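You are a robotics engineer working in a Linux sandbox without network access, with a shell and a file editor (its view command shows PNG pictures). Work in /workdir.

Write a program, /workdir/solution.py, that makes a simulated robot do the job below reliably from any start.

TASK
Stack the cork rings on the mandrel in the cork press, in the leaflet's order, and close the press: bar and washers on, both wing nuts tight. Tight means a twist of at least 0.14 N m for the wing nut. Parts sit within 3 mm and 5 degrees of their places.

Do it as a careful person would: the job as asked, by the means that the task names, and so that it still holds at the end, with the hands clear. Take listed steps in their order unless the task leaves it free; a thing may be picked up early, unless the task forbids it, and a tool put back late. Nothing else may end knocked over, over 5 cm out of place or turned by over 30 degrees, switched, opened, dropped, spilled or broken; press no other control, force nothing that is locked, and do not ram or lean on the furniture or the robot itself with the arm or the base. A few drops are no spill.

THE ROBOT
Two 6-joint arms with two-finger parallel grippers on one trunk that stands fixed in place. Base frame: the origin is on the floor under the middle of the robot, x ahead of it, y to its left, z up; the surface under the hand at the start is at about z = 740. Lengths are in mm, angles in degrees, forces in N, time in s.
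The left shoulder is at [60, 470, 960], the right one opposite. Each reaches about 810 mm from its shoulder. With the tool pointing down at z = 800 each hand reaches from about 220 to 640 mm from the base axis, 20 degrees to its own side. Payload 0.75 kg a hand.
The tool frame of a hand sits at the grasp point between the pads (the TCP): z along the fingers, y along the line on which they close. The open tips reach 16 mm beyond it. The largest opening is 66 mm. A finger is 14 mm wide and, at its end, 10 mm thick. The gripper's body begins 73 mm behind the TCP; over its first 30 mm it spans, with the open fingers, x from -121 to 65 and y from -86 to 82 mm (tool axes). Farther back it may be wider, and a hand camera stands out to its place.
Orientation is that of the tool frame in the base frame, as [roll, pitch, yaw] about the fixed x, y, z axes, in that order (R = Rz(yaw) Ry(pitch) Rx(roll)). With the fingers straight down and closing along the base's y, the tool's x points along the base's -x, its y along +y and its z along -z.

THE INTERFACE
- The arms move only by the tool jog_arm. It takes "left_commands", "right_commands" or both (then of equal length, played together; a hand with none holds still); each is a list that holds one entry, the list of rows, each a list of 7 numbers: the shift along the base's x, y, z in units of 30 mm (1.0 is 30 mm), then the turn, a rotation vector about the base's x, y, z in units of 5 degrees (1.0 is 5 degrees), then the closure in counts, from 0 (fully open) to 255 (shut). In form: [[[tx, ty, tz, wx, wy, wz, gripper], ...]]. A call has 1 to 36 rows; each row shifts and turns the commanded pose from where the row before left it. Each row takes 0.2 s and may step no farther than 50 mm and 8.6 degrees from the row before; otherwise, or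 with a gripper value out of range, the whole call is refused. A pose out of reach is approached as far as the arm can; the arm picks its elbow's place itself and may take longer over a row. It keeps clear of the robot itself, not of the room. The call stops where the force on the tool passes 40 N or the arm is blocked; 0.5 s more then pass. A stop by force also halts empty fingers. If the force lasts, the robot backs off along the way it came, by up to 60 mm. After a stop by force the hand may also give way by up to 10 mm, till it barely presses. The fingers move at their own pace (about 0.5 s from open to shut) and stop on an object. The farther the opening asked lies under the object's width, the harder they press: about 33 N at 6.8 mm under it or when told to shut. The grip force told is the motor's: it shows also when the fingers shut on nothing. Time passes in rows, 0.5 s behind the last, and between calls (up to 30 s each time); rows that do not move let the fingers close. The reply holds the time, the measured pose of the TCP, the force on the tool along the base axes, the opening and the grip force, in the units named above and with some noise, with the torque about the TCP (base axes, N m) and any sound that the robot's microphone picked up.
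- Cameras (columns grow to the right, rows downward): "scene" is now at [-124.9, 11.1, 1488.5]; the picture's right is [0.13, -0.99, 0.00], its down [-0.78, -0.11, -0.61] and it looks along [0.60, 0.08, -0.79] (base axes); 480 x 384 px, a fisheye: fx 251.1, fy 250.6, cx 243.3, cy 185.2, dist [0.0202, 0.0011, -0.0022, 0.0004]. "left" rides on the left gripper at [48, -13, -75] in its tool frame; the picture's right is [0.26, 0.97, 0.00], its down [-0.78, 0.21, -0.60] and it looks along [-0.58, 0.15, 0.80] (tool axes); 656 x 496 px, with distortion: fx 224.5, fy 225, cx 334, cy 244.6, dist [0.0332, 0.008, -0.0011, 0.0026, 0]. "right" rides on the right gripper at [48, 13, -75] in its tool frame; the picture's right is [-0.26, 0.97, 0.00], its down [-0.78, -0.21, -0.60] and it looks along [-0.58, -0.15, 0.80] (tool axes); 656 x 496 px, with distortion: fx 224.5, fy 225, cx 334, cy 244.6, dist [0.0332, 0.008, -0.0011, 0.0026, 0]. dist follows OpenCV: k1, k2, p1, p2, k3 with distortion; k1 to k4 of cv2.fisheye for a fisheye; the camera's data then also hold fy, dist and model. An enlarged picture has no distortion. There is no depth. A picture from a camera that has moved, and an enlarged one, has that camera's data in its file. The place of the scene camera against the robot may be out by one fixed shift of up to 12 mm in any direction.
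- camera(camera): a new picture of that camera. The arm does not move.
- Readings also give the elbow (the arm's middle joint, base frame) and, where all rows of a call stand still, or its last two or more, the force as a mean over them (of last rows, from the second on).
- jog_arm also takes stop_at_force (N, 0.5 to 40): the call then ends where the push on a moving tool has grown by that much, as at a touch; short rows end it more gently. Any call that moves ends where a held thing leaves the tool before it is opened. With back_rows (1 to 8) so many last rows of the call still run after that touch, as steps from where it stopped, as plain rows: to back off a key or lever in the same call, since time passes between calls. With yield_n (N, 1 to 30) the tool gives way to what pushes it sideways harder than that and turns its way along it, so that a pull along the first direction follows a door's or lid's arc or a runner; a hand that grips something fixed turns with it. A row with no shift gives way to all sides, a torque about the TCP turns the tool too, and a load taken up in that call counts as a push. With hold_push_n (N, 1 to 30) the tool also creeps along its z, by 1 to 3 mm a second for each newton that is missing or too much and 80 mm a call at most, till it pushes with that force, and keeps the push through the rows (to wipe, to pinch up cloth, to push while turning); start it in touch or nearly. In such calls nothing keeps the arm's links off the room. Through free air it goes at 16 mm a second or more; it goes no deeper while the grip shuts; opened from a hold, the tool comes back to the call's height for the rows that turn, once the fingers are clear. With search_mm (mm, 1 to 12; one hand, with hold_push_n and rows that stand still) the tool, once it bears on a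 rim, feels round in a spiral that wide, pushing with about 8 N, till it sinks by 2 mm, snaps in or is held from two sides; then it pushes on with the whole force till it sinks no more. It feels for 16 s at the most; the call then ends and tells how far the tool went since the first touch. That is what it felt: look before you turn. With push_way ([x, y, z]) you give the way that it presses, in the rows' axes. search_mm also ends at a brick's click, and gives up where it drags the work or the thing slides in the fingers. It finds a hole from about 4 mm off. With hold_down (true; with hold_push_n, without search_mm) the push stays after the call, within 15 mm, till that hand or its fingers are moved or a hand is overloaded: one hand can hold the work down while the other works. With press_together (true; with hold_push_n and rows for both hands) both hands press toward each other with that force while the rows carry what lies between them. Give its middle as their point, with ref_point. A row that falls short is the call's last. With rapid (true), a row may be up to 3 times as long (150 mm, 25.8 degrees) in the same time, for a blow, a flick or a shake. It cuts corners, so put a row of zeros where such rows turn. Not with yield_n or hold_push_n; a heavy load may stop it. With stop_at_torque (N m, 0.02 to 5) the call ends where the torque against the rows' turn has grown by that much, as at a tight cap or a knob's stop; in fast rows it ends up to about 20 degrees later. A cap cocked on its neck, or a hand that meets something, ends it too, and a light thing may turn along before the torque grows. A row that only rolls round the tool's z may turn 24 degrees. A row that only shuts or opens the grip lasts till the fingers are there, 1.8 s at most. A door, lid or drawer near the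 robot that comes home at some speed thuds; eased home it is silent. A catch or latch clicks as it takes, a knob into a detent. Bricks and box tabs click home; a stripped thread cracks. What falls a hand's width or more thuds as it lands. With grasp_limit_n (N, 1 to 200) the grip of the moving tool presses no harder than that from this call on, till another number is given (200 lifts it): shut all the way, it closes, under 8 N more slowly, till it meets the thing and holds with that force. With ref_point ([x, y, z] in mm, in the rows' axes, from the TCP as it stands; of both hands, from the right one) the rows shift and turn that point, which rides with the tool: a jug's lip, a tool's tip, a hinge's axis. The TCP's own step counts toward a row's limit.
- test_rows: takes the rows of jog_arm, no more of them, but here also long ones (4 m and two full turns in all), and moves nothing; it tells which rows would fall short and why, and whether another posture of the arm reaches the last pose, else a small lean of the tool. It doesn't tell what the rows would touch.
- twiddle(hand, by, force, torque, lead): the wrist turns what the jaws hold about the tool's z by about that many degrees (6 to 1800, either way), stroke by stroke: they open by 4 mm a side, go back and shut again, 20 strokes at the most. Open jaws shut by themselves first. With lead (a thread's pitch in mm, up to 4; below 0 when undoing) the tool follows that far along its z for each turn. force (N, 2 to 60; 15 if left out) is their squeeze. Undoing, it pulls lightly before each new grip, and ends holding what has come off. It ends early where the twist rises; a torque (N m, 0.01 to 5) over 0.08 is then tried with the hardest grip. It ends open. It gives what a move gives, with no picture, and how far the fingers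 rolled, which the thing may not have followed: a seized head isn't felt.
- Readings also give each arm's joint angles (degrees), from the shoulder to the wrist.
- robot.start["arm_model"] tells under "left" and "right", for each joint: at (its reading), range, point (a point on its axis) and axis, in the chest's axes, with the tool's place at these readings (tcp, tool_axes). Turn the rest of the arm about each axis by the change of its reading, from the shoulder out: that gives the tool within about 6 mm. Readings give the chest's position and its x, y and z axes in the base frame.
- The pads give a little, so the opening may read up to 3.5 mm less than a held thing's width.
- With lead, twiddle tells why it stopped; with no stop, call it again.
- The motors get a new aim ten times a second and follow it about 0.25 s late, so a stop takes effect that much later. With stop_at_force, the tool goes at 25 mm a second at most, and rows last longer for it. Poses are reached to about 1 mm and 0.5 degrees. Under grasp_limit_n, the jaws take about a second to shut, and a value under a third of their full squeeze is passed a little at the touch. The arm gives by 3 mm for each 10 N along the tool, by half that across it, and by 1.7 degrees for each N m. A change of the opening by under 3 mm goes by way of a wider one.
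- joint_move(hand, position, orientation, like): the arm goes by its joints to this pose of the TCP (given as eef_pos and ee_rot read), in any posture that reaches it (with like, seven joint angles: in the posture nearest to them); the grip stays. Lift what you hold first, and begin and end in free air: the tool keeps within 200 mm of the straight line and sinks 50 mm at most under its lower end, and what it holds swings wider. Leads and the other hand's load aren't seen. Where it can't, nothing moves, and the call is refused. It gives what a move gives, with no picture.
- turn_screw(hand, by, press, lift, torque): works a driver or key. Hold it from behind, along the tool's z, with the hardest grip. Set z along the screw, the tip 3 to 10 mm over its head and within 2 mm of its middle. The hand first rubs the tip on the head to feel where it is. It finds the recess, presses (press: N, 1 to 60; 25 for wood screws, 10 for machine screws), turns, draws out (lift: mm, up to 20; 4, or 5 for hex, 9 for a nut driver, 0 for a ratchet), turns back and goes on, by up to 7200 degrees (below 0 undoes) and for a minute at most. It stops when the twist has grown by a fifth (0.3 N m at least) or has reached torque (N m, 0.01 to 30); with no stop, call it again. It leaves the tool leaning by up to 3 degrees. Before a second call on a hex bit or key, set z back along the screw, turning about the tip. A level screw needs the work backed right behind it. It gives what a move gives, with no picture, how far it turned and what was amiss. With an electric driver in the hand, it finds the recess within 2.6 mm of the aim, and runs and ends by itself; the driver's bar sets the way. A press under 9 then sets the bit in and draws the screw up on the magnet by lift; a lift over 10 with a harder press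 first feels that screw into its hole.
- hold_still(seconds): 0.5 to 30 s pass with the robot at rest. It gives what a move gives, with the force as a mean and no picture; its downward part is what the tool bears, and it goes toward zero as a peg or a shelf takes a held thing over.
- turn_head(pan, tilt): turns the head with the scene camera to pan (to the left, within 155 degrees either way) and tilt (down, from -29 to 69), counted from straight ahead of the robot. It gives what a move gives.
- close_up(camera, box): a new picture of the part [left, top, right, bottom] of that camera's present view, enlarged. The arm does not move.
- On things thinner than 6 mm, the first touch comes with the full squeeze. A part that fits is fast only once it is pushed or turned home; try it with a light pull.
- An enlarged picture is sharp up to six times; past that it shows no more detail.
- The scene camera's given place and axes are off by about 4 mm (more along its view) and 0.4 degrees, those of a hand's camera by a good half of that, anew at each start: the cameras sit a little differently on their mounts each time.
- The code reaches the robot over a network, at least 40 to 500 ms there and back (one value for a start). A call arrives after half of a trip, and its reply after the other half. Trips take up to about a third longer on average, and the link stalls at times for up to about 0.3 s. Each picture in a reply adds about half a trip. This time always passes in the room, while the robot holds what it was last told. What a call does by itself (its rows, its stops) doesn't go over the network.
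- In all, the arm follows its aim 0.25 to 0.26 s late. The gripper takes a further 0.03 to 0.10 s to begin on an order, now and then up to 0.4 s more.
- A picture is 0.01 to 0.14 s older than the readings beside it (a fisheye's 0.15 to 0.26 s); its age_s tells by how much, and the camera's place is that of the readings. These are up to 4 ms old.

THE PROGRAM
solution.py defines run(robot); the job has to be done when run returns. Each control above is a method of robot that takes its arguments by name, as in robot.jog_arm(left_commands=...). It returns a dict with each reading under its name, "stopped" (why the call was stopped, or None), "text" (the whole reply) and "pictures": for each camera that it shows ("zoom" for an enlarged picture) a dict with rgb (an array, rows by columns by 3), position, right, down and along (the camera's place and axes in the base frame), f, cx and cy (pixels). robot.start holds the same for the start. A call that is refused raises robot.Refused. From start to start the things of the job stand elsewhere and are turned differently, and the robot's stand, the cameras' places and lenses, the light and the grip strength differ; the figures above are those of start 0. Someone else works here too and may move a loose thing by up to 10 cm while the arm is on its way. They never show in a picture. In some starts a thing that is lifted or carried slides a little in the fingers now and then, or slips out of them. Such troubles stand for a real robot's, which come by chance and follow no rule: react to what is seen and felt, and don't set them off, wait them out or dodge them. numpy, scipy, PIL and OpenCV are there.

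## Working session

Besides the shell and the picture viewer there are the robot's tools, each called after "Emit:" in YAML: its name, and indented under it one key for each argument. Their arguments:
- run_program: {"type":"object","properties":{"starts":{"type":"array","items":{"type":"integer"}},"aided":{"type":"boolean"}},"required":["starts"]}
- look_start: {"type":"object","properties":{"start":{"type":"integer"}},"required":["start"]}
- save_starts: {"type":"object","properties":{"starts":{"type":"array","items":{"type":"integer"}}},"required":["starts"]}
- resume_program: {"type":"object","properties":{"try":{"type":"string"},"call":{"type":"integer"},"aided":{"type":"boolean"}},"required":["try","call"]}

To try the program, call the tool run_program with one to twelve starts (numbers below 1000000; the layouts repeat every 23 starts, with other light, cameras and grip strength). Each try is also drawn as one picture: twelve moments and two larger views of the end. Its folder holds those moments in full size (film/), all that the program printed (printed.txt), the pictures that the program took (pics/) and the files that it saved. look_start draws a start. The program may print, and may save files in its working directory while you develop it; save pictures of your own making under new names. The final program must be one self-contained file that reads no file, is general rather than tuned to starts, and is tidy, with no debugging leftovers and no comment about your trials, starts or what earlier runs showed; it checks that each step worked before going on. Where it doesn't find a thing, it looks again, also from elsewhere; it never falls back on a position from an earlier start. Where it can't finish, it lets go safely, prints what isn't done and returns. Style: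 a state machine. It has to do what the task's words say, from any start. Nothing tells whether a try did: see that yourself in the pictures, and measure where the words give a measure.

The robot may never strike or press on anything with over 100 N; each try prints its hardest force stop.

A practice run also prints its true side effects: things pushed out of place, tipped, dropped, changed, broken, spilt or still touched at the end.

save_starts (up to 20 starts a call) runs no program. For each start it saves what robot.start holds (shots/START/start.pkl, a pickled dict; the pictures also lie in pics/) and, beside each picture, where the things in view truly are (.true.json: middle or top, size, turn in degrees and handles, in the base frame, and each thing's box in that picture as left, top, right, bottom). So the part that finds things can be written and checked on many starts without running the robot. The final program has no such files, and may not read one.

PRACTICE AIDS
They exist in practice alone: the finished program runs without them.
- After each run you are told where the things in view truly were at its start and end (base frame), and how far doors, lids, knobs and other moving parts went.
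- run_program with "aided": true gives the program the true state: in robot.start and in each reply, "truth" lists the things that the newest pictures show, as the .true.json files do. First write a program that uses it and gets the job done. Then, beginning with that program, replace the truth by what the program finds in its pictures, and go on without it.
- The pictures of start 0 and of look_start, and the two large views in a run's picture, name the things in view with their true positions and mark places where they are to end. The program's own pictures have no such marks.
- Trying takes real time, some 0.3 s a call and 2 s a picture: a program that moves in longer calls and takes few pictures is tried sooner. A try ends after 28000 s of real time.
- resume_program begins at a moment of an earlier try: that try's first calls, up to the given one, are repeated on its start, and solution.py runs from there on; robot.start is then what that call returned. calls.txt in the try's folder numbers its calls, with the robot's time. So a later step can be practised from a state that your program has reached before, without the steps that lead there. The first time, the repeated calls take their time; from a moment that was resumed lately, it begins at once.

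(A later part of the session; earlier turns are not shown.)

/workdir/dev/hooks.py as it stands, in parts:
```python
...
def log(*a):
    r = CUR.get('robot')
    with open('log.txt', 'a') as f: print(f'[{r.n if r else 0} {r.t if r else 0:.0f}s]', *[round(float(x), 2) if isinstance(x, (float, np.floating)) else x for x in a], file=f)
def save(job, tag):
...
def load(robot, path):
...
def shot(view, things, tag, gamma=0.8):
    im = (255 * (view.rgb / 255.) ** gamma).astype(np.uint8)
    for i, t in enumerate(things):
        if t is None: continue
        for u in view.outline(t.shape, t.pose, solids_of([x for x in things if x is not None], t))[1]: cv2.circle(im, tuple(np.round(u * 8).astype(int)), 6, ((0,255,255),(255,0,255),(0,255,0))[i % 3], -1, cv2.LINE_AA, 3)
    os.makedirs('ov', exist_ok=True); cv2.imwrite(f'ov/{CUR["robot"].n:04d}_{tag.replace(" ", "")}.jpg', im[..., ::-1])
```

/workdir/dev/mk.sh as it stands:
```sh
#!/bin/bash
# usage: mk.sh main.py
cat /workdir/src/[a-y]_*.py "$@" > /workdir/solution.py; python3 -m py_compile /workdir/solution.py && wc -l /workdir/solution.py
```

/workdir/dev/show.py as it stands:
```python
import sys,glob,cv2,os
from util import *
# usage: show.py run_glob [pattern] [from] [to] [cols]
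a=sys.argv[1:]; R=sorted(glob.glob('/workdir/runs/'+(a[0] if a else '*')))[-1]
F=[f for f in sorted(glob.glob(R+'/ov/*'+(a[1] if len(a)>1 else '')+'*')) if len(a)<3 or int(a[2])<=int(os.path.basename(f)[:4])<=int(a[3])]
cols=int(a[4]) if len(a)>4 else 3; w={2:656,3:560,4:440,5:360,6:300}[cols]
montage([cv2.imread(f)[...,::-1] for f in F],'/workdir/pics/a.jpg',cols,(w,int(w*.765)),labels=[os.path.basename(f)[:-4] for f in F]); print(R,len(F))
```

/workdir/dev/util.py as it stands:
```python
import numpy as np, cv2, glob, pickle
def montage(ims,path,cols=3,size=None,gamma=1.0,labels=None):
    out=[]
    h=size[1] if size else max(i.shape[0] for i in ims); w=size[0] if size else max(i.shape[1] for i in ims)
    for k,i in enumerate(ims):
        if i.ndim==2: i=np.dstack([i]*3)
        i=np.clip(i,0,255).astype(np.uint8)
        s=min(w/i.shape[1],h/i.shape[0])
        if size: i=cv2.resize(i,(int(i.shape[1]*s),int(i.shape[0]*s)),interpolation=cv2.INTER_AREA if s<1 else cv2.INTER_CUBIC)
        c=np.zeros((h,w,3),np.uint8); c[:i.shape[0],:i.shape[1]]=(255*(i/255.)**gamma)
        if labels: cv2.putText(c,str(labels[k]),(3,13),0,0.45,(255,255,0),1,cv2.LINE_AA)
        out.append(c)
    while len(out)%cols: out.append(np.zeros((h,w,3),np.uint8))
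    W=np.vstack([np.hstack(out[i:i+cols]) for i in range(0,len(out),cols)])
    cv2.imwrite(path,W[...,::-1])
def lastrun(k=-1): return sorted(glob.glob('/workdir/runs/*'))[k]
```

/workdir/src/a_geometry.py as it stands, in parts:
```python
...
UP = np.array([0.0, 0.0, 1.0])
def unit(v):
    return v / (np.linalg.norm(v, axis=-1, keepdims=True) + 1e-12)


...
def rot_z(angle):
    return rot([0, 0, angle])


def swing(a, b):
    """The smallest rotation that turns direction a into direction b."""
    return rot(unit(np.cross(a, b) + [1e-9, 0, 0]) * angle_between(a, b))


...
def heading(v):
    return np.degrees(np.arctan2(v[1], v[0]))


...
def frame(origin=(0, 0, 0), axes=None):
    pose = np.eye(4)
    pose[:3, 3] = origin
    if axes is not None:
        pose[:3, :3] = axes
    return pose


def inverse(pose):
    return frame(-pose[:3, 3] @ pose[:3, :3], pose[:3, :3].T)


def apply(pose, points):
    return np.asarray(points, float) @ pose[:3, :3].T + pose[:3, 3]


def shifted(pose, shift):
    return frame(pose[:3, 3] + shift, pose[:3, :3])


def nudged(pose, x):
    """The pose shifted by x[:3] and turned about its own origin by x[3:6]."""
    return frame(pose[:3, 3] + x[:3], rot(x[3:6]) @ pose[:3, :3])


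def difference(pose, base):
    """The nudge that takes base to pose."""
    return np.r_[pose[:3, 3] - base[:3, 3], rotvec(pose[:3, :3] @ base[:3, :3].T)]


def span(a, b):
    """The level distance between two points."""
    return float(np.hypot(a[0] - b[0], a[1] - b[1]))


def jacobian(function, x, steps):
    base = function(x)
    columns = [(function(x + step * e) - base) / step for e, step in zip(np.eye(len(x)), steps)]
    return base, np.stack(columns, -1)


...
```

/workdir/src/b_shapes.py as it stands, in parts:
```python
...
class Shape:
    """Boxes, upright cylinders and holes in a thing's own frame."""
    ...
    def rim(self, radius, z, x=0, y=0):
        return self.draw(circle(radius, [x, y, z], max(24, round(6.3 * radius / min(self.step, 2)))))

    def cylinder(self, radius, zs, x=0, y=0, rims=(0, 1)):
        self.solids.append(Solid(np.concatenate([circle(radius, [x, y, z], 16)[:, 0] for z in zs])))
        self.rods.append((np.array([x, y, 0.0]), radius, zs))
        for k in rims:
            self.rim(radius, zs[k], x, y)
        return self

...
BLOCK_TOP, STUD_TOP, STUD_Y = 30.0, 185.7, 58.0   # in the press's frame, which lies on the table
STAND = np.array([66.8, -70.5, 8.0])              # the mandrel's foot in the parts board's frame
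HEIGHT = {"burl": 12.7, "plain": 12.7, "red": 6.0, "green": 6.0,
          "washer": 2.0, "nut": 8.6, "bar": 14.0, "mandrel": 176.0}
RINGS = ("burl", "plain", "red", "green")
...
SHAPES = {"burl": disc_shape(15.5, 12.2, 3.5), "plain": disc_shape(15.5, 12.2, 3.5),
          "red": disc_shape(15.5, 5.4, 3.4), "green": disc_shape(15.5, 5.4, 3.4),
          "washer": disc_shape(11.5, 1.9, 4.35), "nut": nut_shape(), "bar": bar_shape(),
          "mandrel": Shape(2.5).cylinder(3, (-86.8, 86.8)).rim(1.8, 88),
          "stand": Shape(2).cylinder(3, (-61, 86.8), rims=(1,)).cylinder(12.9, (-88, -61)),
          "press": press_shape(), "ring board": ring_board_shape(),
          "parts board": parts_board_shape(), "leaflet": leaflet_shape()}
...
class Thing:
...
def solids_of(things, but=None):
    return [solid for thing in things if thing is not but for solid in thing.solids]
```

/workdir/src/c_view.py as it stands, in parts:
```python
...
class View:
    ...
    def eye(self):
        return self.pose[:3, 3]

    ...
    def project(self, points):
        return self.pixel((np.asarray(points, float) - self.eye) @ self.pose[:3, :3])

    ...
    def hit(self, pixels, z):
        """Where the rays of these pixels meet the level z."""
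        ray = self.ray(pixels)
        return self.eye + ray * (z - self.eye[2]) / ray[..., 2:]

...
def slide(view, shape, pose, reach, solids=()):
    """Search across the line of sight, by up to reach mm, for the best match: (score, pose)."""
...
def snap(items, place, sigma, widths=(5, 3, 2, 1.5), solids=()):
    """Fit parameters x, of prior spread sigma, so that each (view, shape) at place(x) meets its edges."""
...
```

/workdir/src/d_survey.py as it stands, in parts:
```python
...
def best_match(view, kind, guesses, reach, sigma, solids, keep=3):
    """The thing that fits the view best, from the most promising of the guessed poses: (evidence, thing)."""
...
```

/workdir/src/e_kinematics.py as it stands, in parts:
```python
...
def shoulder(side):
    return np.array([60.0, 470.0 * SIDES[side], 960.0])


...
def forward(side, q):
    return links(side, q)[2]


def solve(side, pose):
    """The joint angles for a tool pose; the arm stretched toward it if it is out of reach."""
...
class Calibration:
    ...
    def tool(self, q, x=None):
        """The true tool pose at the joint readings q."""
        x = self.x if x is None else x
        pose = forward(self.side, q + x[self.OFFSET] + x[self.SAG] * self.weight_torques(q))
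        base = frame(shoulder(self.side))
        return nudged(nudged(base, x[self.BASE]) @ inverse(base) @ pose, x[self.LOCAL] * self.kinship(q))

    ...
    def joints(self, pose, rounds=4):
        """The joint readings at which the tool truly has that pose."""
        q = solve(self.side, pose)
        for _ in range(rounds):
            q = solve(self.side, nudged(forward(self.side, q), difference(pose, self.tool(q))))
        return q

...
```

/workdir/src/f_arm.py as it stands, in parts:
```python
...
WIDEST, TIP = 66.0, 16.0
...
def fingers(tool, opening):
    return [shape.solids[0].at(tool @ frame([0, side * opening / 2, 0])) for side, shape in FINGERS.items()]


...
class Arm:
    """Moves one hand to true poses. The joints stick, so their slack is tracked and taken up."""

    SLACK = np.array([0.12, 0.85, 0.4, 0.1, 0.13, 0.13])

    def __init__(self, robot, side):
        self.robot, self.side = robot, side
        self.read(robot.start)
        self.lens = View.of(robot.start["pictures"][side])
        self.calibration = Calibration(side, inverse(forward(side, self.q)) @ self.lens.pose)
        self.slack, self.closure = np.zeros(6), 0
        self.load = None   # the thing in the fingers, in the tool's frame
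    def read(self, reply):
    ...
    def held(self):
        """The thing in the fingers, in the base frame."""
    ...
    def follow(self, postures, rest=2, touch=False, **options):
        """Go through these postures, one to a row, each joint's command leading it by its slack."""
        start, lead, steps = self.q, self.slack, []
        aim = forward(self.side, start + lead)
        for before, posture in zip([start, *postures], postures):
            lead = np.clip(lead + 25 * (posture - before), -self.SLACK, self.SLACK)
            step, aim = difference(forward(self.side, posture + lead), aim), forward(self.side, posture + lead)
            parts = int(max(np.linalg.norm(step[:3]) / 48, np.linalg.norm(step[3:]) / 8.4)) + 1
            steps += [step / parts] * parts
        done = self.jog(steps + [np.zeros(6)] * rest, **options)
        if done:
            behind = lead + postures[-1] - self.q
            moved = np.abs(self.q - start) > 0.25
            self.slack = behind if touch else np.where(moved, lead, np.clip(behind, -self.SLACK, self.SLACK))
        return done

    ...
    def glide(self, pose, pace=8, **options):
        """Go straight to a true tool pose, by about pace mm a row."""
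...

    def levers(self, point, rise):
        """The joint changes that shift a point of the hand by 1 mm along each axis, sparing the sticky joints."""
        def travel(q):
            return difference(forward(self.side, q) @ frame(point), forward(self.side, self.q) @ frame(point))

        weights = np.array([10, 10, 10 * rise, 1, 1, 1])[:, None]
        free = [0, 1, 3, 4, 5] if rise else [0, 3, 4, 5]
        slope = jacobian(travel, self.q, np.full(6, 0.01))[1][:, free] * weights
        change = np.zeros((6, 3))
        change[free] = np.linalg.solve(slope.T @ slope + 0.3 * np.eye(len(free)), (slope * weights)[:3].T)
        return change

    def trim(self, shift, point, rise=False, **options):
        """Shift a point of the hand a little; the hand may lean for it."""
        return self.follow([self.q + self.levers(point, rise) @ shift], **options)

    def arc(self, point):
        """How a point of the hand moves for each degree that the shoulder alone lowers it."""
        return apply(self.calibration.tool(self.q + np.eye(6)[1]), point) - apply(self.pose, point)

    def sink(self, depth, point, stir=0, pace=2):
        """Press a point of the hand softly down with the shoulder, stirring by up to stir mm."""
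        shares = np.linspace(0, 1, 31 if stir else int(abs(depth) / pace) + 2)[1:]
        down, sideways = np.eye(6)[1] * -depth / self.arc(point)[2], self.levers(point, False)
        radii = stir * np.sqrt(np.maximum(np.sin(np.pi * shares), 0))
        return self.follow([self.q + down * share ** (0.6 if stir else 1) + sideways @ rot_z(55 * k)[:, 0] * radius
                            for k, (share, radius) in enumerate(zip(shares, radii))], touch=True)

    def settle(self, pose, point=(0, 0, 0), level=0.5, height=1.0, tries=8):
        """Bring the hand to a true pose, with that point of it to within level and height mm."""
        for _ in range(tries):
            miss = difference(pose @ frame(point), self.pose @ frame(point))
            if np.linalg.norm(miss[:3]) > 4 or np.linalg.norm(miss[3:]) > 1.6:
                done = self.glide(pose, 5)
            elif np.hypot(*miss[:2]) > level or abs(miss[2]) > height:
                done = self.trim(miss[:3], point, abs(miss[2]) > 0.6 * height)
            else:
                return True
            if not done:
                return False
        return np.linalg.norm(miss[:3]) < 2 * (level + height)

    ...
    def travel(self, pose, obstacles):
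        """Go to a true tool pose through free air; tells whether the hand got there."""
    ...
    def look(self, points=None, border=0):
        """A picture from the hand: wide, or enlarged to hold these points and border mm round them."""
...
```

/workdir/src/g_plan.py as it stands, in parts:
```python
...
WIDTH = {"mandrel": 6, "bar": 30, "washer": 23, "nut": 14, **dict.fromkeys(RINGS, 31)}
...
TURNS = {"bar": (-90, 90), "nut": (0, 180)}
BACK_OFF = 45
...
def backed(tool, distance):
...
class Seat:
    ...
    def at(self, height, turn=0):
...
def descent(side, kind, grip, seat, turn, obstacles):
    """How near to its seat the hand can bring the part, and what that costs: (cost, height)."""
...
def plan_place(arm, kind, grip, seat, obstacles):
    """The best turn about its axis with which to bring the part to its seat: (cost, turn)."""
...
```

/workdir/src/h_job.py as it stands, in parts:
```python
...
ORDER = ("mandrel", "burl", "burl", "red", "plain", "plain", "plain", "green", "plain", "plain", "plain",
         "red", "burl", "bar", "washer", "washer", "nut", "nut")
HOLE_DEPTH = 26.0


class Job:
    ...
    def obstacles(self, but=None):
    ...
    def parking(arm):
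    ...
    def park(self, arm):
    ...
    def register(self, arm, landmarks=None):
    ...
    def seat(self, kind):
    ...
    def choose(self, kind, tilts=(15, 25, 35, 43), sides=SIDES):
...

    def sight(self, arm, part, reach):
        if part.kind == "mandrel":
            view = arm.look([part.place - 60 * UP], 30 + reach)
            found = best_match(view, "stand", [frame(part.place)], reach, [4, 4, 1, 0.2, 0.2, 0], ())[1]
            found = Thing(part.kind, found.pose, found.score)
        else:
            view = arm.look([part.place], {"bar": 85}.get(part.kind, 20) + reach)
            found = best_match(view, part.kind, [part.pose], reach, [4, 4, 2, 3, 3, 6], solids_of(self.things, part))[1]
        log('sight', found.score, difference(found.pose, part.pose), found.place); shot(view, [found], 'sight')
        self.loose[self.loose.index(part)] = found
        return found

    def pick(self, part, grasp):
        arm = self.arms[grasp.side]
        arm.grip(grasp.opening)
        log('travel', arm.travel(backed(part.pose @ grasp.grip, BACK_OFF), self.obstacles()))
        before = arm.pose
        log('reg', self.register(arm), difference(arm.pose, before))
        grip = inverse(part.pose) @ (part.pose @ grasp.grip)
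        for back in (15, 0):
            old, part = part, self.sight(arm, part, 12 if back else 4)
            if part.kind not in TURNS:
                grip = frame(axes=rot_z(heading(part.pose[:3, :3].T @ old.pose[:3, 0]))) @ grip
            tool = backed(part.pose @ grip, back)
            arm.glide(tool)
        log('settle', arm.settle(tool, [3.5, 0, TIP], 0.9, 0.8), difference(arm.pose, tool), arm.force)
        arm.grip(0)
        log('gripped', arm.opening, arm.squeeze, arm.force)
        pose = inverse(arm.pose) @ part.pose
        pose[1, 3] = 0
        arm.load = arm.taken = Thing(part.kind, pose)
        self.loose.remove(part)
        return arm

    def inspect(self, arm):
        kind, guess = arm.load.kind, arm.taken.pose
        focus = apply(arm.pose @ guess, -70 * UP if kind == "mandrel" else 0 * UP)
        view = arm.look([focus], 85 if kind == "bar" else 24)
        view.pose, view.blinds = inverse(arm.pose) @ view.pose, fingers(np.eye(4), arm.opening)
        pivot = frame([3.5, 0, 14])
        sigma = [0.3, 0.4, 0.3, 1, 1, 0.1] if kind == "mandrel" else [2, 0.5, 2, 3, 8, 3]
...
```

View /workdir/pics/a.jpg

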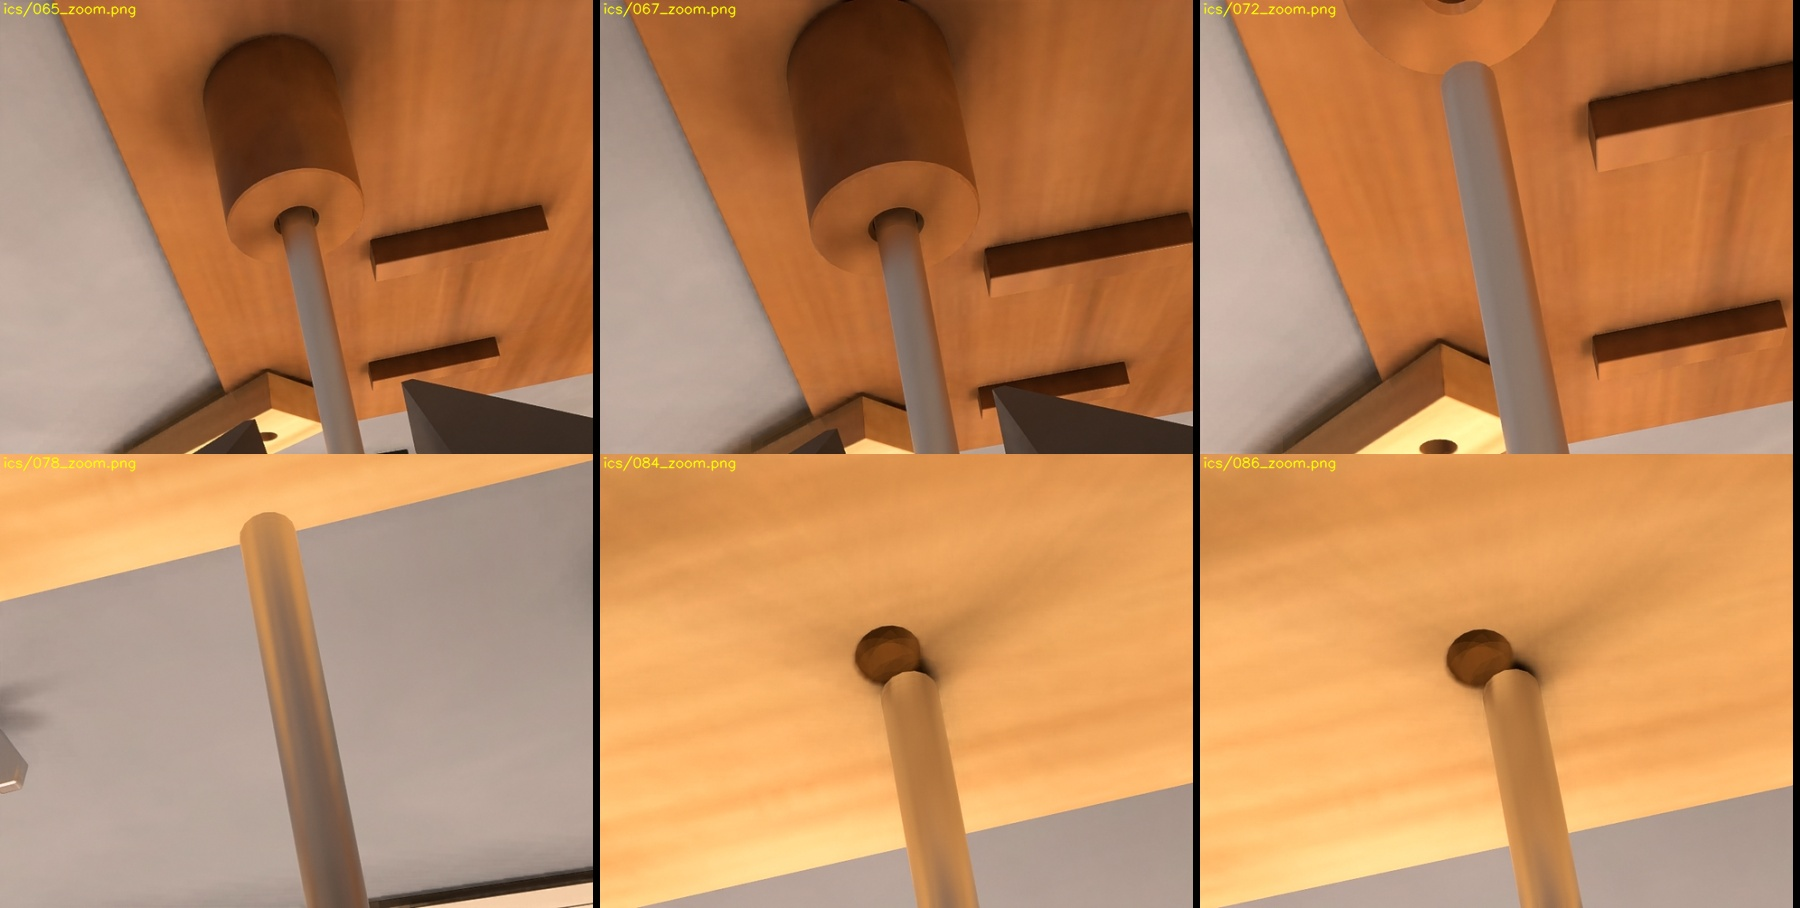

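```bash
cd /workdir; python3 - <<'E'
import re
p='src/b_shapes.py'; s=open(p).read()
s=s.replace('''          "mandrel": Shape(2.5).cylinder(3, (-86.8, 86.8)).rim(1.8, 88),
          "stand": Shape(2).cylinder(3, (-61, 86.8), rims=(1,)).cylinder(12.9, (-88, -61)),
''','''          "mandrel": Shape(2.5).cylinder(ROD, (-86.8, 86.8)).rim(1.9, 88),
          "stand": Shape(2).cylinder(ROD, (-61, 86.8), rims=(1,)).cylinder(13.1, (-88, -61)),
          "hole": Shape(0.5).rim(3.7, 0),
          "rod top": Shape(1.5).cylinder(ROD, (-25, -1.2), rims=(1,)).rim(1.9, 0),
          "stud top": Shape(1.5).cylinder(3.95, (-12, -1.5), rims=(1,)).rim(3.1, 0),
''')
s=s.replace('''STAND = np.array''','''ROD, HOLE_DEPTH = 3.16, 26.0                      # the mandrel's radius, and how deep it stands in the press
STAND = np.array''')
open(p,'w').write(s)
p='src/h_job.py'; s=open(p).read()
s=s.replace('HOLE_DEPTH = 26.0\n','')
i=s.index('    def sight(self')
s=s[:i]+'''    def sight(self, arm, part, reach):
        """Where a close-up shows a part to lie that is expected within reach mm."""
        if part.kind == "mandrel":
            view = arm.look([part.place - 65 * UP], 22 + reach)
            found = best_match(view, "stand", [frame(part.place)], reach, [4, 4, 1, 0.2, 0.2, 0], ())[1]
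            found = Thing(part.kind, found.pose, found.score)
        else:
            view = arm.look([part.place], {"bar": 85}.get(part.kind, 20) + reach)
            found = best_match(view, part.kind, [part.pose], reach, [4, 4, 2, 3, 3, 6], solids_of(self.things, part))[1]
        log('sight', found.score, difference(found.pose, part.pose), found.place, found.tilt); shot(view, [found], 'sight')
        self.loose[self.loose.index(part)] = found
        return found

    def pick(self, part, grasp):
        arm = self.arms[grasp.side]
        arm.grip(grasp.opening)
        log('travel', arm.travel(backed(part.pose @ grasp.grip, BACK_OFF), self.obstacles()))
        before = arm.pose
        log('reg', self.register(arm), difference(arm.pose, before))
        grip = grasp.grip
        for reach in (12, 3):
            old, part = part, self.sight(arm, part, reach)
            if part.kind not in TURNS:
                grip = frame(axes=rot_z(heading(part.pose[:3, :3].T @ old.pose[:3, 0]))) @ grip
            log('settle', arm.settle(part.pose @ grip, [3.5, 0, TIP], 1.2, 1.0), difference(arm.pose, part.pose @ grip), arm.force)
        pose = inverse(arm.pose) @ part.pose
        arm.grip(0)
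        log('gripped', arm.opening, arm.squeeze, arm.force)
        pose[1, 3] = 0
        arm.load = Thing(part.kind, pose)
        self.loose.remove(part)
        return arm

    def inspect(self, arm, view):
        """Refit the part in the fingers."""
        kind, guess = arm.load.kind, arm.load.pose
        pose, blinds = view.pose, view.blinds
        view.pose, view.blinds = inverse(arm.pose) @ pose, fingers(np.eye(4), arm.opening)
        pivot = frame([3.5, 0, 14], guess[:3, :3])
        sigma = [0.1, 0.4, 1, 1, 0.3, 0.1] if kind == "mandrel" else [1.5, 0.5, 1.5, 3, 6, 3]
        axes = swing(UP, guess[:3, 2])

        def place(x):
            pivot = frame([3.5, 0, 14], axes)
            return [pivot @ nudged(np.eye(4), x) @ inverse(pivot) @ guess]

        fit = snap([(view, SHAPES[kind])], place, sigma, (14, 9, 6, 4, 3, 2))
        arm.load = Thing(kind, place(fit.x)[0], fit.score)
        log('inspect', fit.score, fit.x, arm.opening)
        view.pose, view.blinds = pose, blinds + arm.held.solids
'''
open(p,'w').write(s)
E
cat > dev/x3.py <<'E'
def find_mouth(view, kind, mouth, reach, level):
    shape = SHAPES[kind]
    pose = slide(view, shape, frame(mouth), reach)[1]
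    ray = unit(pose[:3, 3] - view.eye)
    if level:
        pose = frame(view.hit(view.project(pose[:3, 3]), mouth[2]))
    axes = np.eye(3) if level else swing(UP, ray)
    def place(x): return [nudged(pose, np.r_[axes[:, :2] @ x[:2], x[2:], 0])]
    fit = snap([(view, shape)], place, [2, 2, 1, 1], (6, 4, 3, 2))
    return Thing(kind, place(fit.x)[0], fit.score)
def thread(job, arm, seat):
    kind = arm.load.kind; LOW = -HEIGHT[kind] / 2 * UP
    cost, turn = plan_place(arm, kind, inverse(arm.load.pose), seat, job.obstacles()); log('place', cost, turn)
    log(arm.travel(seat.at(seat.depth + 18, turn) @ inverse(arm.load.pose), job.obstacles()))
    before = arm.pose; log(job.register(arm, [job.press]), difference(arm.pose, before)); save(job, 'hover')
    mouth0 = mouth = apply(seat.at(seat.depth), LOW)
    def foot(): return apply(arm.load.pose, LOW)
    def where(): return apply(arm.held.pose, LOW) - mouth
    def see(tag, find=False):
        nonlocal mouth
        v = arm.look([mouth, apply(arm.held.pose, LOW)], 22); job.inspect(arm, v); m = None
        if find:
            m = find_mouth(v, 'hole' if kind == 'mandrel' else 'rod top', mouth, 5, kind != 'mandrel'); mouth = m.place; log('mouth', m.score, mouth - mouth0)
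        v.blinds = v.blinds[:2]; shot(v, [job.press, arm.held, m], tag); log(tag, where(), arm.force, arm.opening, 'tilt', arm.held.tilt)
        return v
    see('hover', True)
    for attempt in range(4):
        a = arm.arc(foot()); a /= -a[2]
        goal = frame(mouth - 5 * a - LOW, seat.at(0, turn)[:3, :3]) @ inverse(arm.load.pose)
        if attempt: arm.glide(shifted(goal, 8 * UP), 6); log('up', where())
        arm.glide(goal, 6)
        for k in range(5):
            w = where(); m = -(w + w[2] * a); log('miss', m, w)
            if np.linalg.norm(m) < 0.6: break
            arm.trim(m * 0.8, foot())
        arm.sink(where()[2] + 9, foot()); log('sunk', where(), arm.force); v = see('sink')
        if where()[2] < -4: break
        if kind == 'mandrel':
            f = apply(arm.held.pose, LOW); g = v.hit(v.project(f), mouth[2]); log('contact', g - f, g - mouth)
            g = apply(inverse(arm.pose), g); z = arm.load.pose[:3, 2]; p = foot() + z * ((np.array([3.5, 0, 14]) - foot()) @ z)
            z2 = unit(p - g); arm.load = Thing(kind, frame(g + 88 * z2, swing(z, z2) @ arm.load.pose[:3, :3]))
    else: raise SystemExit
    save(job, 'entered')
    height = descent(arm.side, kind, inverse(arm.load.pose), seat, turn, job.obstacles())[1]; log('height', height)
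    if SLIDE and kind in RINGS and len(job.placed) == 1: height = seat.depth - 22
    arm.glide(seat.at(height, turn) @ inverse(arm.load.pose), 8, touch=True); log('down', where() + seat.depth * UP, arm.force)
    if height == 0:
        arm.sink(max(where()[2] + seat.depth, 0) + 8, foot()); log('home', where() + seat.depth * UP, arm.force)
    v = arm.look([apply(arm.held.pose, LOW)], 30); shot(v, [job.press, arm.held] + job.placed, 'home')
    arm.grip(WIDTH[kind] + 10); log('released', arm.force); arm.load = None; job.placed.append(Thing(kind, seat.pose))
    if kind == 'mandrel': arm.glide(backed(arm.pose, 70), 12)
    else: arm.glide(shifted(arm.pose, 60 * unit((arm.pose[:3, 2] * [-1, -1, 0])) + 30 * UP), 12)
    v = arm.look([seat.pose[:3, 3]], 50); shot(v, [job.press] + job.placed, 'after')
SLIDE = True
def run(robot):
    job = load(robot, '013_start1/ck/0044*'); robot = job.robot
    for kind in ORDER[:4]:
        part, grasp = job.choose(kind)
        for a in job.arms.values():
            if a.side != grasp.side and span(a.pose[:3, 3], job.parking(a)[:3, 3]) > 30: job.park(a)
        arm = job.pick(part, grasp)
        arm.glide(shifted(arm.pose, (45 if kind == 'mandrel' else 25) * UP), 6); save(job, 'lifted')
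        try: thread(job, arm, job.seat(kind))
        except SystemExit: return
        save(job, 'placed')
E
dev/mk.sh dev/hooks.py dev/x3.py
```

```text
1591 /workdir/solution.py
```

Emit:
resume_program:
  try: "013_start1"
  call: 44

```text
start 1: the program ran to its end; ended at 175 s after 36 calls; force stops 0; side effects: cork mandrel is still touched; picture: runs/018_start1/film.png
truly, at the start (base frame, mm): burl cork ring middle [591.0, 445.0, 746.0], turned -141.0 degrees; burl cork ring middle [327.0, 75.0, 746.0], turned 105.0 degrees; trim cork ring middle [318.0, 133.0, 743.0], turned -108.0 degrees; plain cork ring middle [270.0, 236.0, 746.0], turned -123.0 degrees; plain cork ring middle [461.0, 520.0, 746.0], turned 109.0 degrees; plain cork ring middle [340.0, 275.0, 757.0], turned -125.0 degrees; trim cork ring middle [514.0, 100.0, 743.0], turned 40.0 degrees; plain cork ring middle [424.0, 126.0, 750.0], turned -13.0 degrees; plain cork ring middle [552.0, 176.0, 746.0], turned 104.0 degrees; plain cork ring middle [319.0, 469.0, 746.0], turned -150.0 degrees; trim cork ring middle [569.0, 304.0, 743.0], turned -55.0 degrees; burl cork ring middle [474.0, 390.0, 758.0], turned 86.0 degrees; steel mandrel middle [460.0, -324.0, 836.0], turned 97.0 degrees; press bar middle [504.0, -145.0, 752.0], turned 47.0 degrees; wide washer middle [385.0, -373.0, 746.0], turned -90.0 degrees; wide washer middle [333.0, -96.0, 741.0], turned 90.0 degrees
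truly, at the end (base frame, mm): burl cork ring middle [591.0, 445.0, 746.0], turned -141.0 degrees; burl cork ring middle [327.0, 75.0, 746.0], turned 105.0 degrees; trim cork ring middle [318.0, 133.0, 743.0], turned -108.0 degrees; plain cork ring middle [270.0, 236.0, 746.0], turned -123.0 degrees; plain cork ring middle [461.0, 520.0, 746.0], turned 109.0 degrees; plain cork ring middle [340.0, 275.0, 757.0], turned -125.0 degrees; trim cork ring middle [514.0, 100.0, 743.0], turned 40.0 degrees; plain cork ring middle [424.0, 126.0, 750.0], turned -13.0 degrees; plain cork ring middle [552.0, 176.0, 746.0], turned 104.0 degrees; plain cork ring middle [319.0, 469.0, 746.0], turned -150.0 degrees; trim cork ring middle [569.0, 304.0, 743.0], turned -55.0 degrees; burl cork ring middle [474.0, 390.0, 758.0], turned 86.0 degrees; steel mandrel middle [422.0, 19.0, 858.0], turned -3.0 degrees; press bar middle [504.0, -146.0, 752.0], turned 47.0 degrees; wing nut middle [514.0, -59.0, 749.0], turned -87.0 degrees; ring board middle [425.0, 290.0, 748.0], turned -90.0 degrees
```

```bash
cd /workdir; cat $(ls -d runs/* | tail -1)/log.txt | cut -c1-200; python3 dev/show.py '*' '' 0 9999 5
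```

```text
[44 0s] choose mandrel 1.43 ('right', 43) [ 462.07 -330.    836.03]
[47 114s] travel True
[48 114s] reg True [-1.93  2.1  -3.33 -0.23  1.1  -0.21]
[49 114s] sight 0.67 [ 0.09  1.72 -0.95 -0.18  0.27  0.  ] [ 462.16 -328.28  835.08] 0.51
[51 120s] settle True [-0.5  -0.61 -0.17 -0.36 -0.19 -0.  ] [ 1.9 -0.3  2.7]
[52 120s] sight 0.63 [-0.65 -1.39 -0.66  0.16  0.08 -0.  ] [ 461.51 -329.67  834.42] 0.6
[52 120s] settle True [ 0.18  0.72  0.52 -0.52 -0.26 -0.  ] [ 1.9 -0.3  2.7]
[53 122s] gripped 4.7 33.1 [ 1.6 -2.2  4.4]
[54 125s] == checkpoint lifted
[54 125s] place 0.94 260
[57 141s] True
[58 141s] True [ 1.01  0.29  0.78 -0.03 -0.02 -0.03]
[58 141s] == checkpoint hover
[59 141s] inspect 0.93 [-0.04 -0.22 -1.46  0.22  0.24 -0.  ] 4.7
[59 141s] mouth 0.51 [-0.29 -0.41 -0.23]
[59 141s] hover [ 0.77  1.34 17.72] [-4.5 -9.9  0.6] 4.7 tilt 0.43
[60 144s] miss [-0.56 -0.01 -0.  ] [1.19 1.32 4.81]
[61 147s] sunk [ 1.76  0.35 -2.91] [-0.5 -0.8  4.7]
[62 147s] inspect 0.84 [-0.03  0.    0.19 -0.06  0.18 -0.  ] 4.7
[62 147s] sink [ 1.55  0.28 -2.72] [-0.5 -0.8  4.7] 4.7 tilt 0.49
[62 147s] contact [-2.78  0.14  2.72] [-1.23  0.42  0.  ]
[63 149s] up [ 1.35 -1.81  4.7 ]
[64 150s] miss [ 0.6  -0.35 -0.  ] [0.25 2.13 5.89]
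[65 152s] miss [-0.2  -1.26 -0.  ] [1.24 3.45 7.24]
[66 153s] miss [-0.18 -1.19 -0.  ] [1.27 3.5  7.64]
[67 155s] miss [-0.34  0.13 -0.  ] [1.44 2.19 7.69]
[68 158s] sunk [1.   0.34 2.03] [0.7 0.4 1.9]
[69 158s] inspect 0.61 [ 0.03 -0.09 -0.34  0.16 -0.21 -0.  ] 4.7
[69 158s] sink [1.22 0.41 1.69] [0.7 0.4 1.9] 4.7 tilt 0.31
[69 158s] contact [ 1.9  -0.09 -1.69] [3.12 0.33 0.  ]
[70 160s] up [ 0.12  1.14 10.89]
[71 161s] miss [ 1.16  2.33 -0.  ] [-0.35 -0.58  5.76]
[72 163s] miss [ 1.15  2.4  -0.  ] [-0.35 -0.65  5.76]
[73 164s] miss [-0.21  0.02 -0.  ] [1.09 1.91 6.34]
[74 167s] sunk [ 1.37  0.36 -1.6 ] [-0.7 -1.   2.3]
[75 167s] inspect 0.85 [ 0.01  0.08  0.02 -0.1  -0.08  0.  ] 4.7
[75 167s] sink [ 1.46  0.35 -1.58] [-0.7 -1.   2.3] 4.7 tilt 0.4
[75 167s] contact [-1.68  0.05  1.58] [-0.22  0.4   0.  ]
[76 169s] up [ 1.27  4.35 10.79]
[77 171s] miss [-0.58  1.41 -0.  ] [1.35 0.24 5.44]
[78 172s] miss [ 0.24  0.49 -0.  ] [0.38 0.84 4.4 ]
[79 175s] sunk [-0.08 -1.02  0.78] [-1.1 -3.2  1.2]
[80 175s] inspect 0.71 [ 0.05 -0.02 -0.39 -0.02 -0.33  0.  ] 4.7
[80 175s] sink [ 0.27 -1.03  0.39] [-1.1 -3.2  1.2] 4.7 tilt 0.4
[80 175s] contact [ 0.44 -0.02 -0.39] [ 0.71 -1.05  0.  ]
/workdir/runs/018_start1 7
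```

View /workdir/pics/a.jpg

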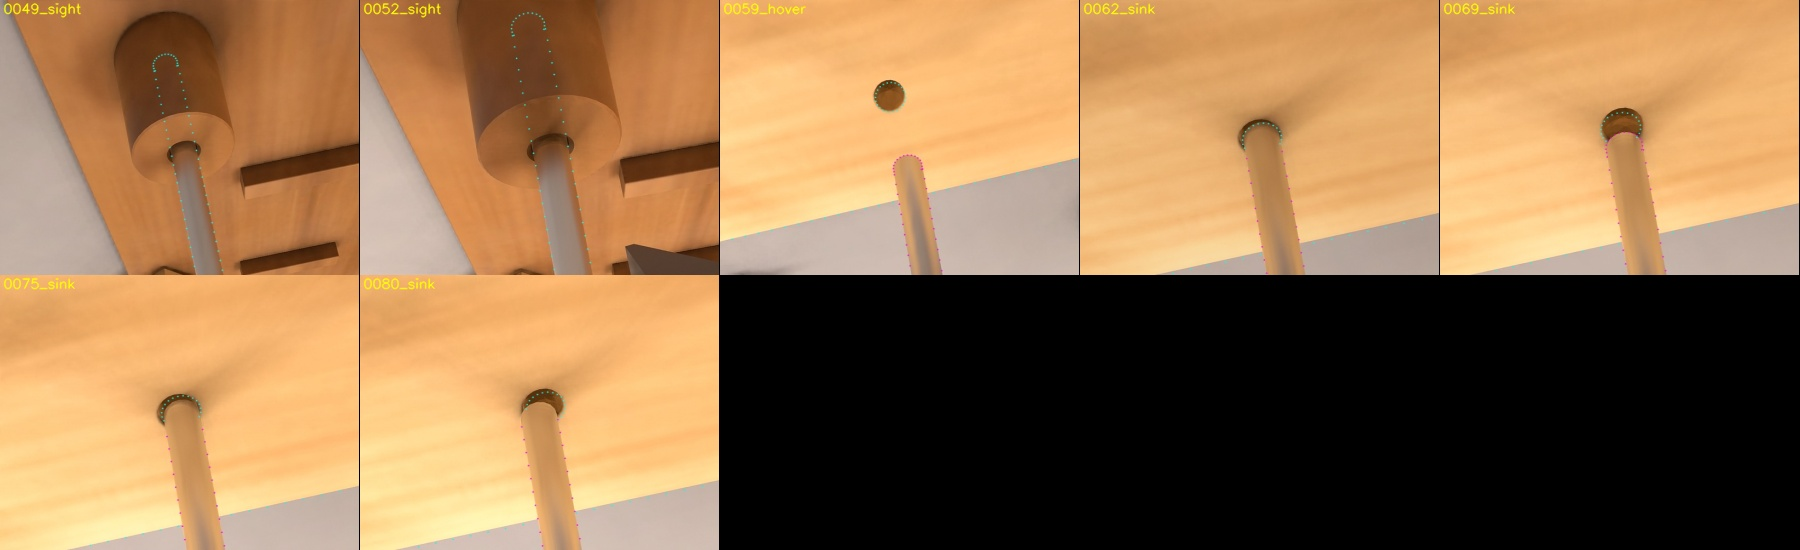

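```bash
cd /workdir; python3 - <<'E'
p='src/f_arm.py'; s=open(p).read()
s=s.replace('''        aim = forward(self.side, start + lead)
        for before, posture in zip([start, *postures], postures):
            lead = np.clip(lead + 25 * (posture - before), -self.SLACK, self.SLACK)
''','''        aim, low, high = forward(self.side, start + lead), -self.SLACK, self.SLACK.copy()
        if touch:
            high[1] = max(high[1], lead[1])
        for before, posture in zip([start, *postures], postures):
            lead = np.clip(lead + 25 * (posture - before), low, high)
''')
s=s.replace('''        """Go through these postures, one to a row, each joint's command leading it by its slack."""
''','''        """Go through these postures, one to a row, each joint's command leading it by its slack.

        With touch the shoulder keeps what it has fallen behind, and so presses a little harder each time.
        """
''')
i=s.index('    def levers(self'); j=s.index('    def settle(self')
s=s[:i]+'''    def levers(self, point, rise):
        """The joint changes that shift a point of the hand by 1 mm along each axis, sparing the sticky joints."""
        def travel(q):
            return difference(forward(self.side, q) @ frame(point), forward(self.side, self.q) @ frame(point))

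        weights = np.array([10, 10, 10 * rise, 1, 1, 1])[:, None]
        free = [0, 1, 3, 4, 5] if rise else [0, 3, 4, 5]
        slope = jacobian(travel, self.q, np.full(6, 0.01))[1][:, free] * weights
        change = np.zeros((6, 3))
        change[free] = np.linalg.solve(slope.T @ slope + 0.3 * np.eye(len(free)), (slope * weights)[:3].T)
        return change

    def trim(self, shift, point, rise=False, **options):
        """Shift a point of the hand a little; the hand may lean for it."""
        return self.follow([self.q + self.levers(point, rise) @ shift], **options)

    def arc(self, point):
        """How a point of the hand moves for each millimetre that the shoulder alone lowers it."""
        way = apply(self.calibration.tool(self.q + np.eye(6)[1]), point) - apply(self.pose, point)
        return way / -way[2]

    def sink(self, shift, point):
        """Shift a point of the hand softly downward: the wrist first, and then the shoulder."""
        change = self.levers(point, True) @ shift
        down = np.eye(6)[1] * max(change[1], 0)
        change[1] = 0
        return self.follow([self.q + change + share * down for share in np.linspace(0, 1, int(down[1] / 0.25) + 2)],
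                           touch=True)

'''+s[j:]
s=s.replace("SLACK = np.array([0.12, 0.85,","SLACK = np.array([0.12, 0.95,")
open(p,'w').write(s)
p='dev/x3.py'; s=open(p).read()
i=s.index("    for attempt in range(4):"); j=s.index("        if kind == 'mandrel':\n            f =")
s=s[:i]+'''    for attempt in range(4):
        a = arm.arc(foot())
        goal = frame(mouth - 7 * a - LOW, seat.at(0, turn)[:3, :3]) @ inverse(arm.load.pose)
        if attempt: arm.glide(shifted(goal, 10 * UP), 6); log('up', where())
        arm.glide(goal, 6); log('near', where(), arm.force)
        for k in range(10):
            w = where(); miss = np.linalg.norm(w + w[2] * a)
            if w[2] < -7 or arm.slack[1] > 3.2: break
            if w[2] < -1.5: aim = (w[2] - 6) * UP
            elif w[2] > 5 or w[2] > 2 and miss > 0.8 and k < 4: aim = -3 * a
            else: aim = a * (4 - min(w[2], 0))
            arm.sink(aim - w, foot()); log('  sink', aim, '->', where(), 'miss', (where() + where()[2] * a)[:2], arm.force, arm.slack[1])
        if where()[2] < -7: break
        v = see('sink')
'''+s[j:]
s=s.replace("arm.sink(max(where()[2] + seat.depth, 0) + 8, foot())","arm.sink(-(max(where()[2] + seat.depth, 0) + 8) * UP, foot())")
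open(p,'w').write(s)
E
dev/mk.sh dev/hooks.py dev/x3.py
```

```text
1600 /workdir/solution.py
```

Emit:
resume_program:
  try: "013_start1"
  call: 44

```text
start 1: the program ran to its end; ended at 447 s after 168 calls; force stops 0; side effects: none; picture: runs/019_start1/film.png
truly, at the start (base frame, mm): burl cork ring middle [591.0, 445.0, 746.0], turned -141.0 degrees; burl cork ring middle [327.0, 75.0, 746.0], turned 105.0 degrees; trim cork ring middle [318.0, 133.0, 743.0], turned -108.0 degrees; plain cork ring middle [270.0, 236.0, 746.0], turned -123.0 degrees; plain cork ring middle [461.0, 520.0, 746.0], turned 109.0 degrees; plain cork ring middle [340.0, 275.0, 757.0], turned -125.0 degrees; trim cork ring middle [514.0, 100.0, 743.0], turned 40.0 degrees; plain cork ring middle [424.0, 126.0, 750.0], turned -13.0 degrees; plain cork ring middle [552.0, 176.0, 746.0], turned 104.0 degrees; plain cork ring middle [319.0, 469.0, 746.0], turned -150.0 degrees; trim cork ring middle [569.0, 304.0, 743.0], turned -55.0 degrees; burl cork ring middle [474.0, 390.0, 758.0], turned 86.0 degrees; steel mandrel middle [460.0, -324.0, 836.0], turned 97.0 degrees; press bar middle [504.0, -145.0, 752.0], turned 47.0 degrees; wide washer middle [385.0, -373.0, 746.0], turned -90.0 degrees; wide washer middle [333.0, -96.0, 741.0], turned 90.0 degrees
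truly, at the end (base frame, mm): burl cork ring middle [425.0, 20.0, 776.0], turned -84.0 degrees; burl cork ring middle [426.0, 21.0, 789.0], turned 79.0 degrees; trim cork ring middle [426.0, 21.0, 799.0], turned 17.0 degrees; plain cork ring middle [270.0, 236.0, 746.0], turned -123.0 degrees; plain cork ring middle [340.0, 275.0, 757.0], turned -125.0 degrees; trim cork ring middle [514.0, 100.0, 743.0], turned 40.0 degrees; plain cork ring middle [552.0, 176.0, 746.0], turned 104.0 degrees; plain cork ring middle [319.0, 469.0, 746.0], turned -150.0 degrees; trim cork ring middle [569.0, 304.0, 743.0], turned -55.0 degrees; steel mandrel middle [426.0, 22.0, 832.0], turned -3.0 degrees; press bar middle [504.0, -146.0, 752.0], turned 47.0 degrees; wide washer middle [333.0, -96.0, 741.0], turned 90.0 degrees; wing nut middle [306.0, -59.0, 749.0], turned -5.0 degrees; wing nut middle [514.0, -59.0, 749.0], turned -87.0 degrees; ring board middle [425.0, 290.0, 748.0], turned -90.0 degrees; hardware board middle [385.0, -262.0, 758.0], turned -83.0 degrees
```

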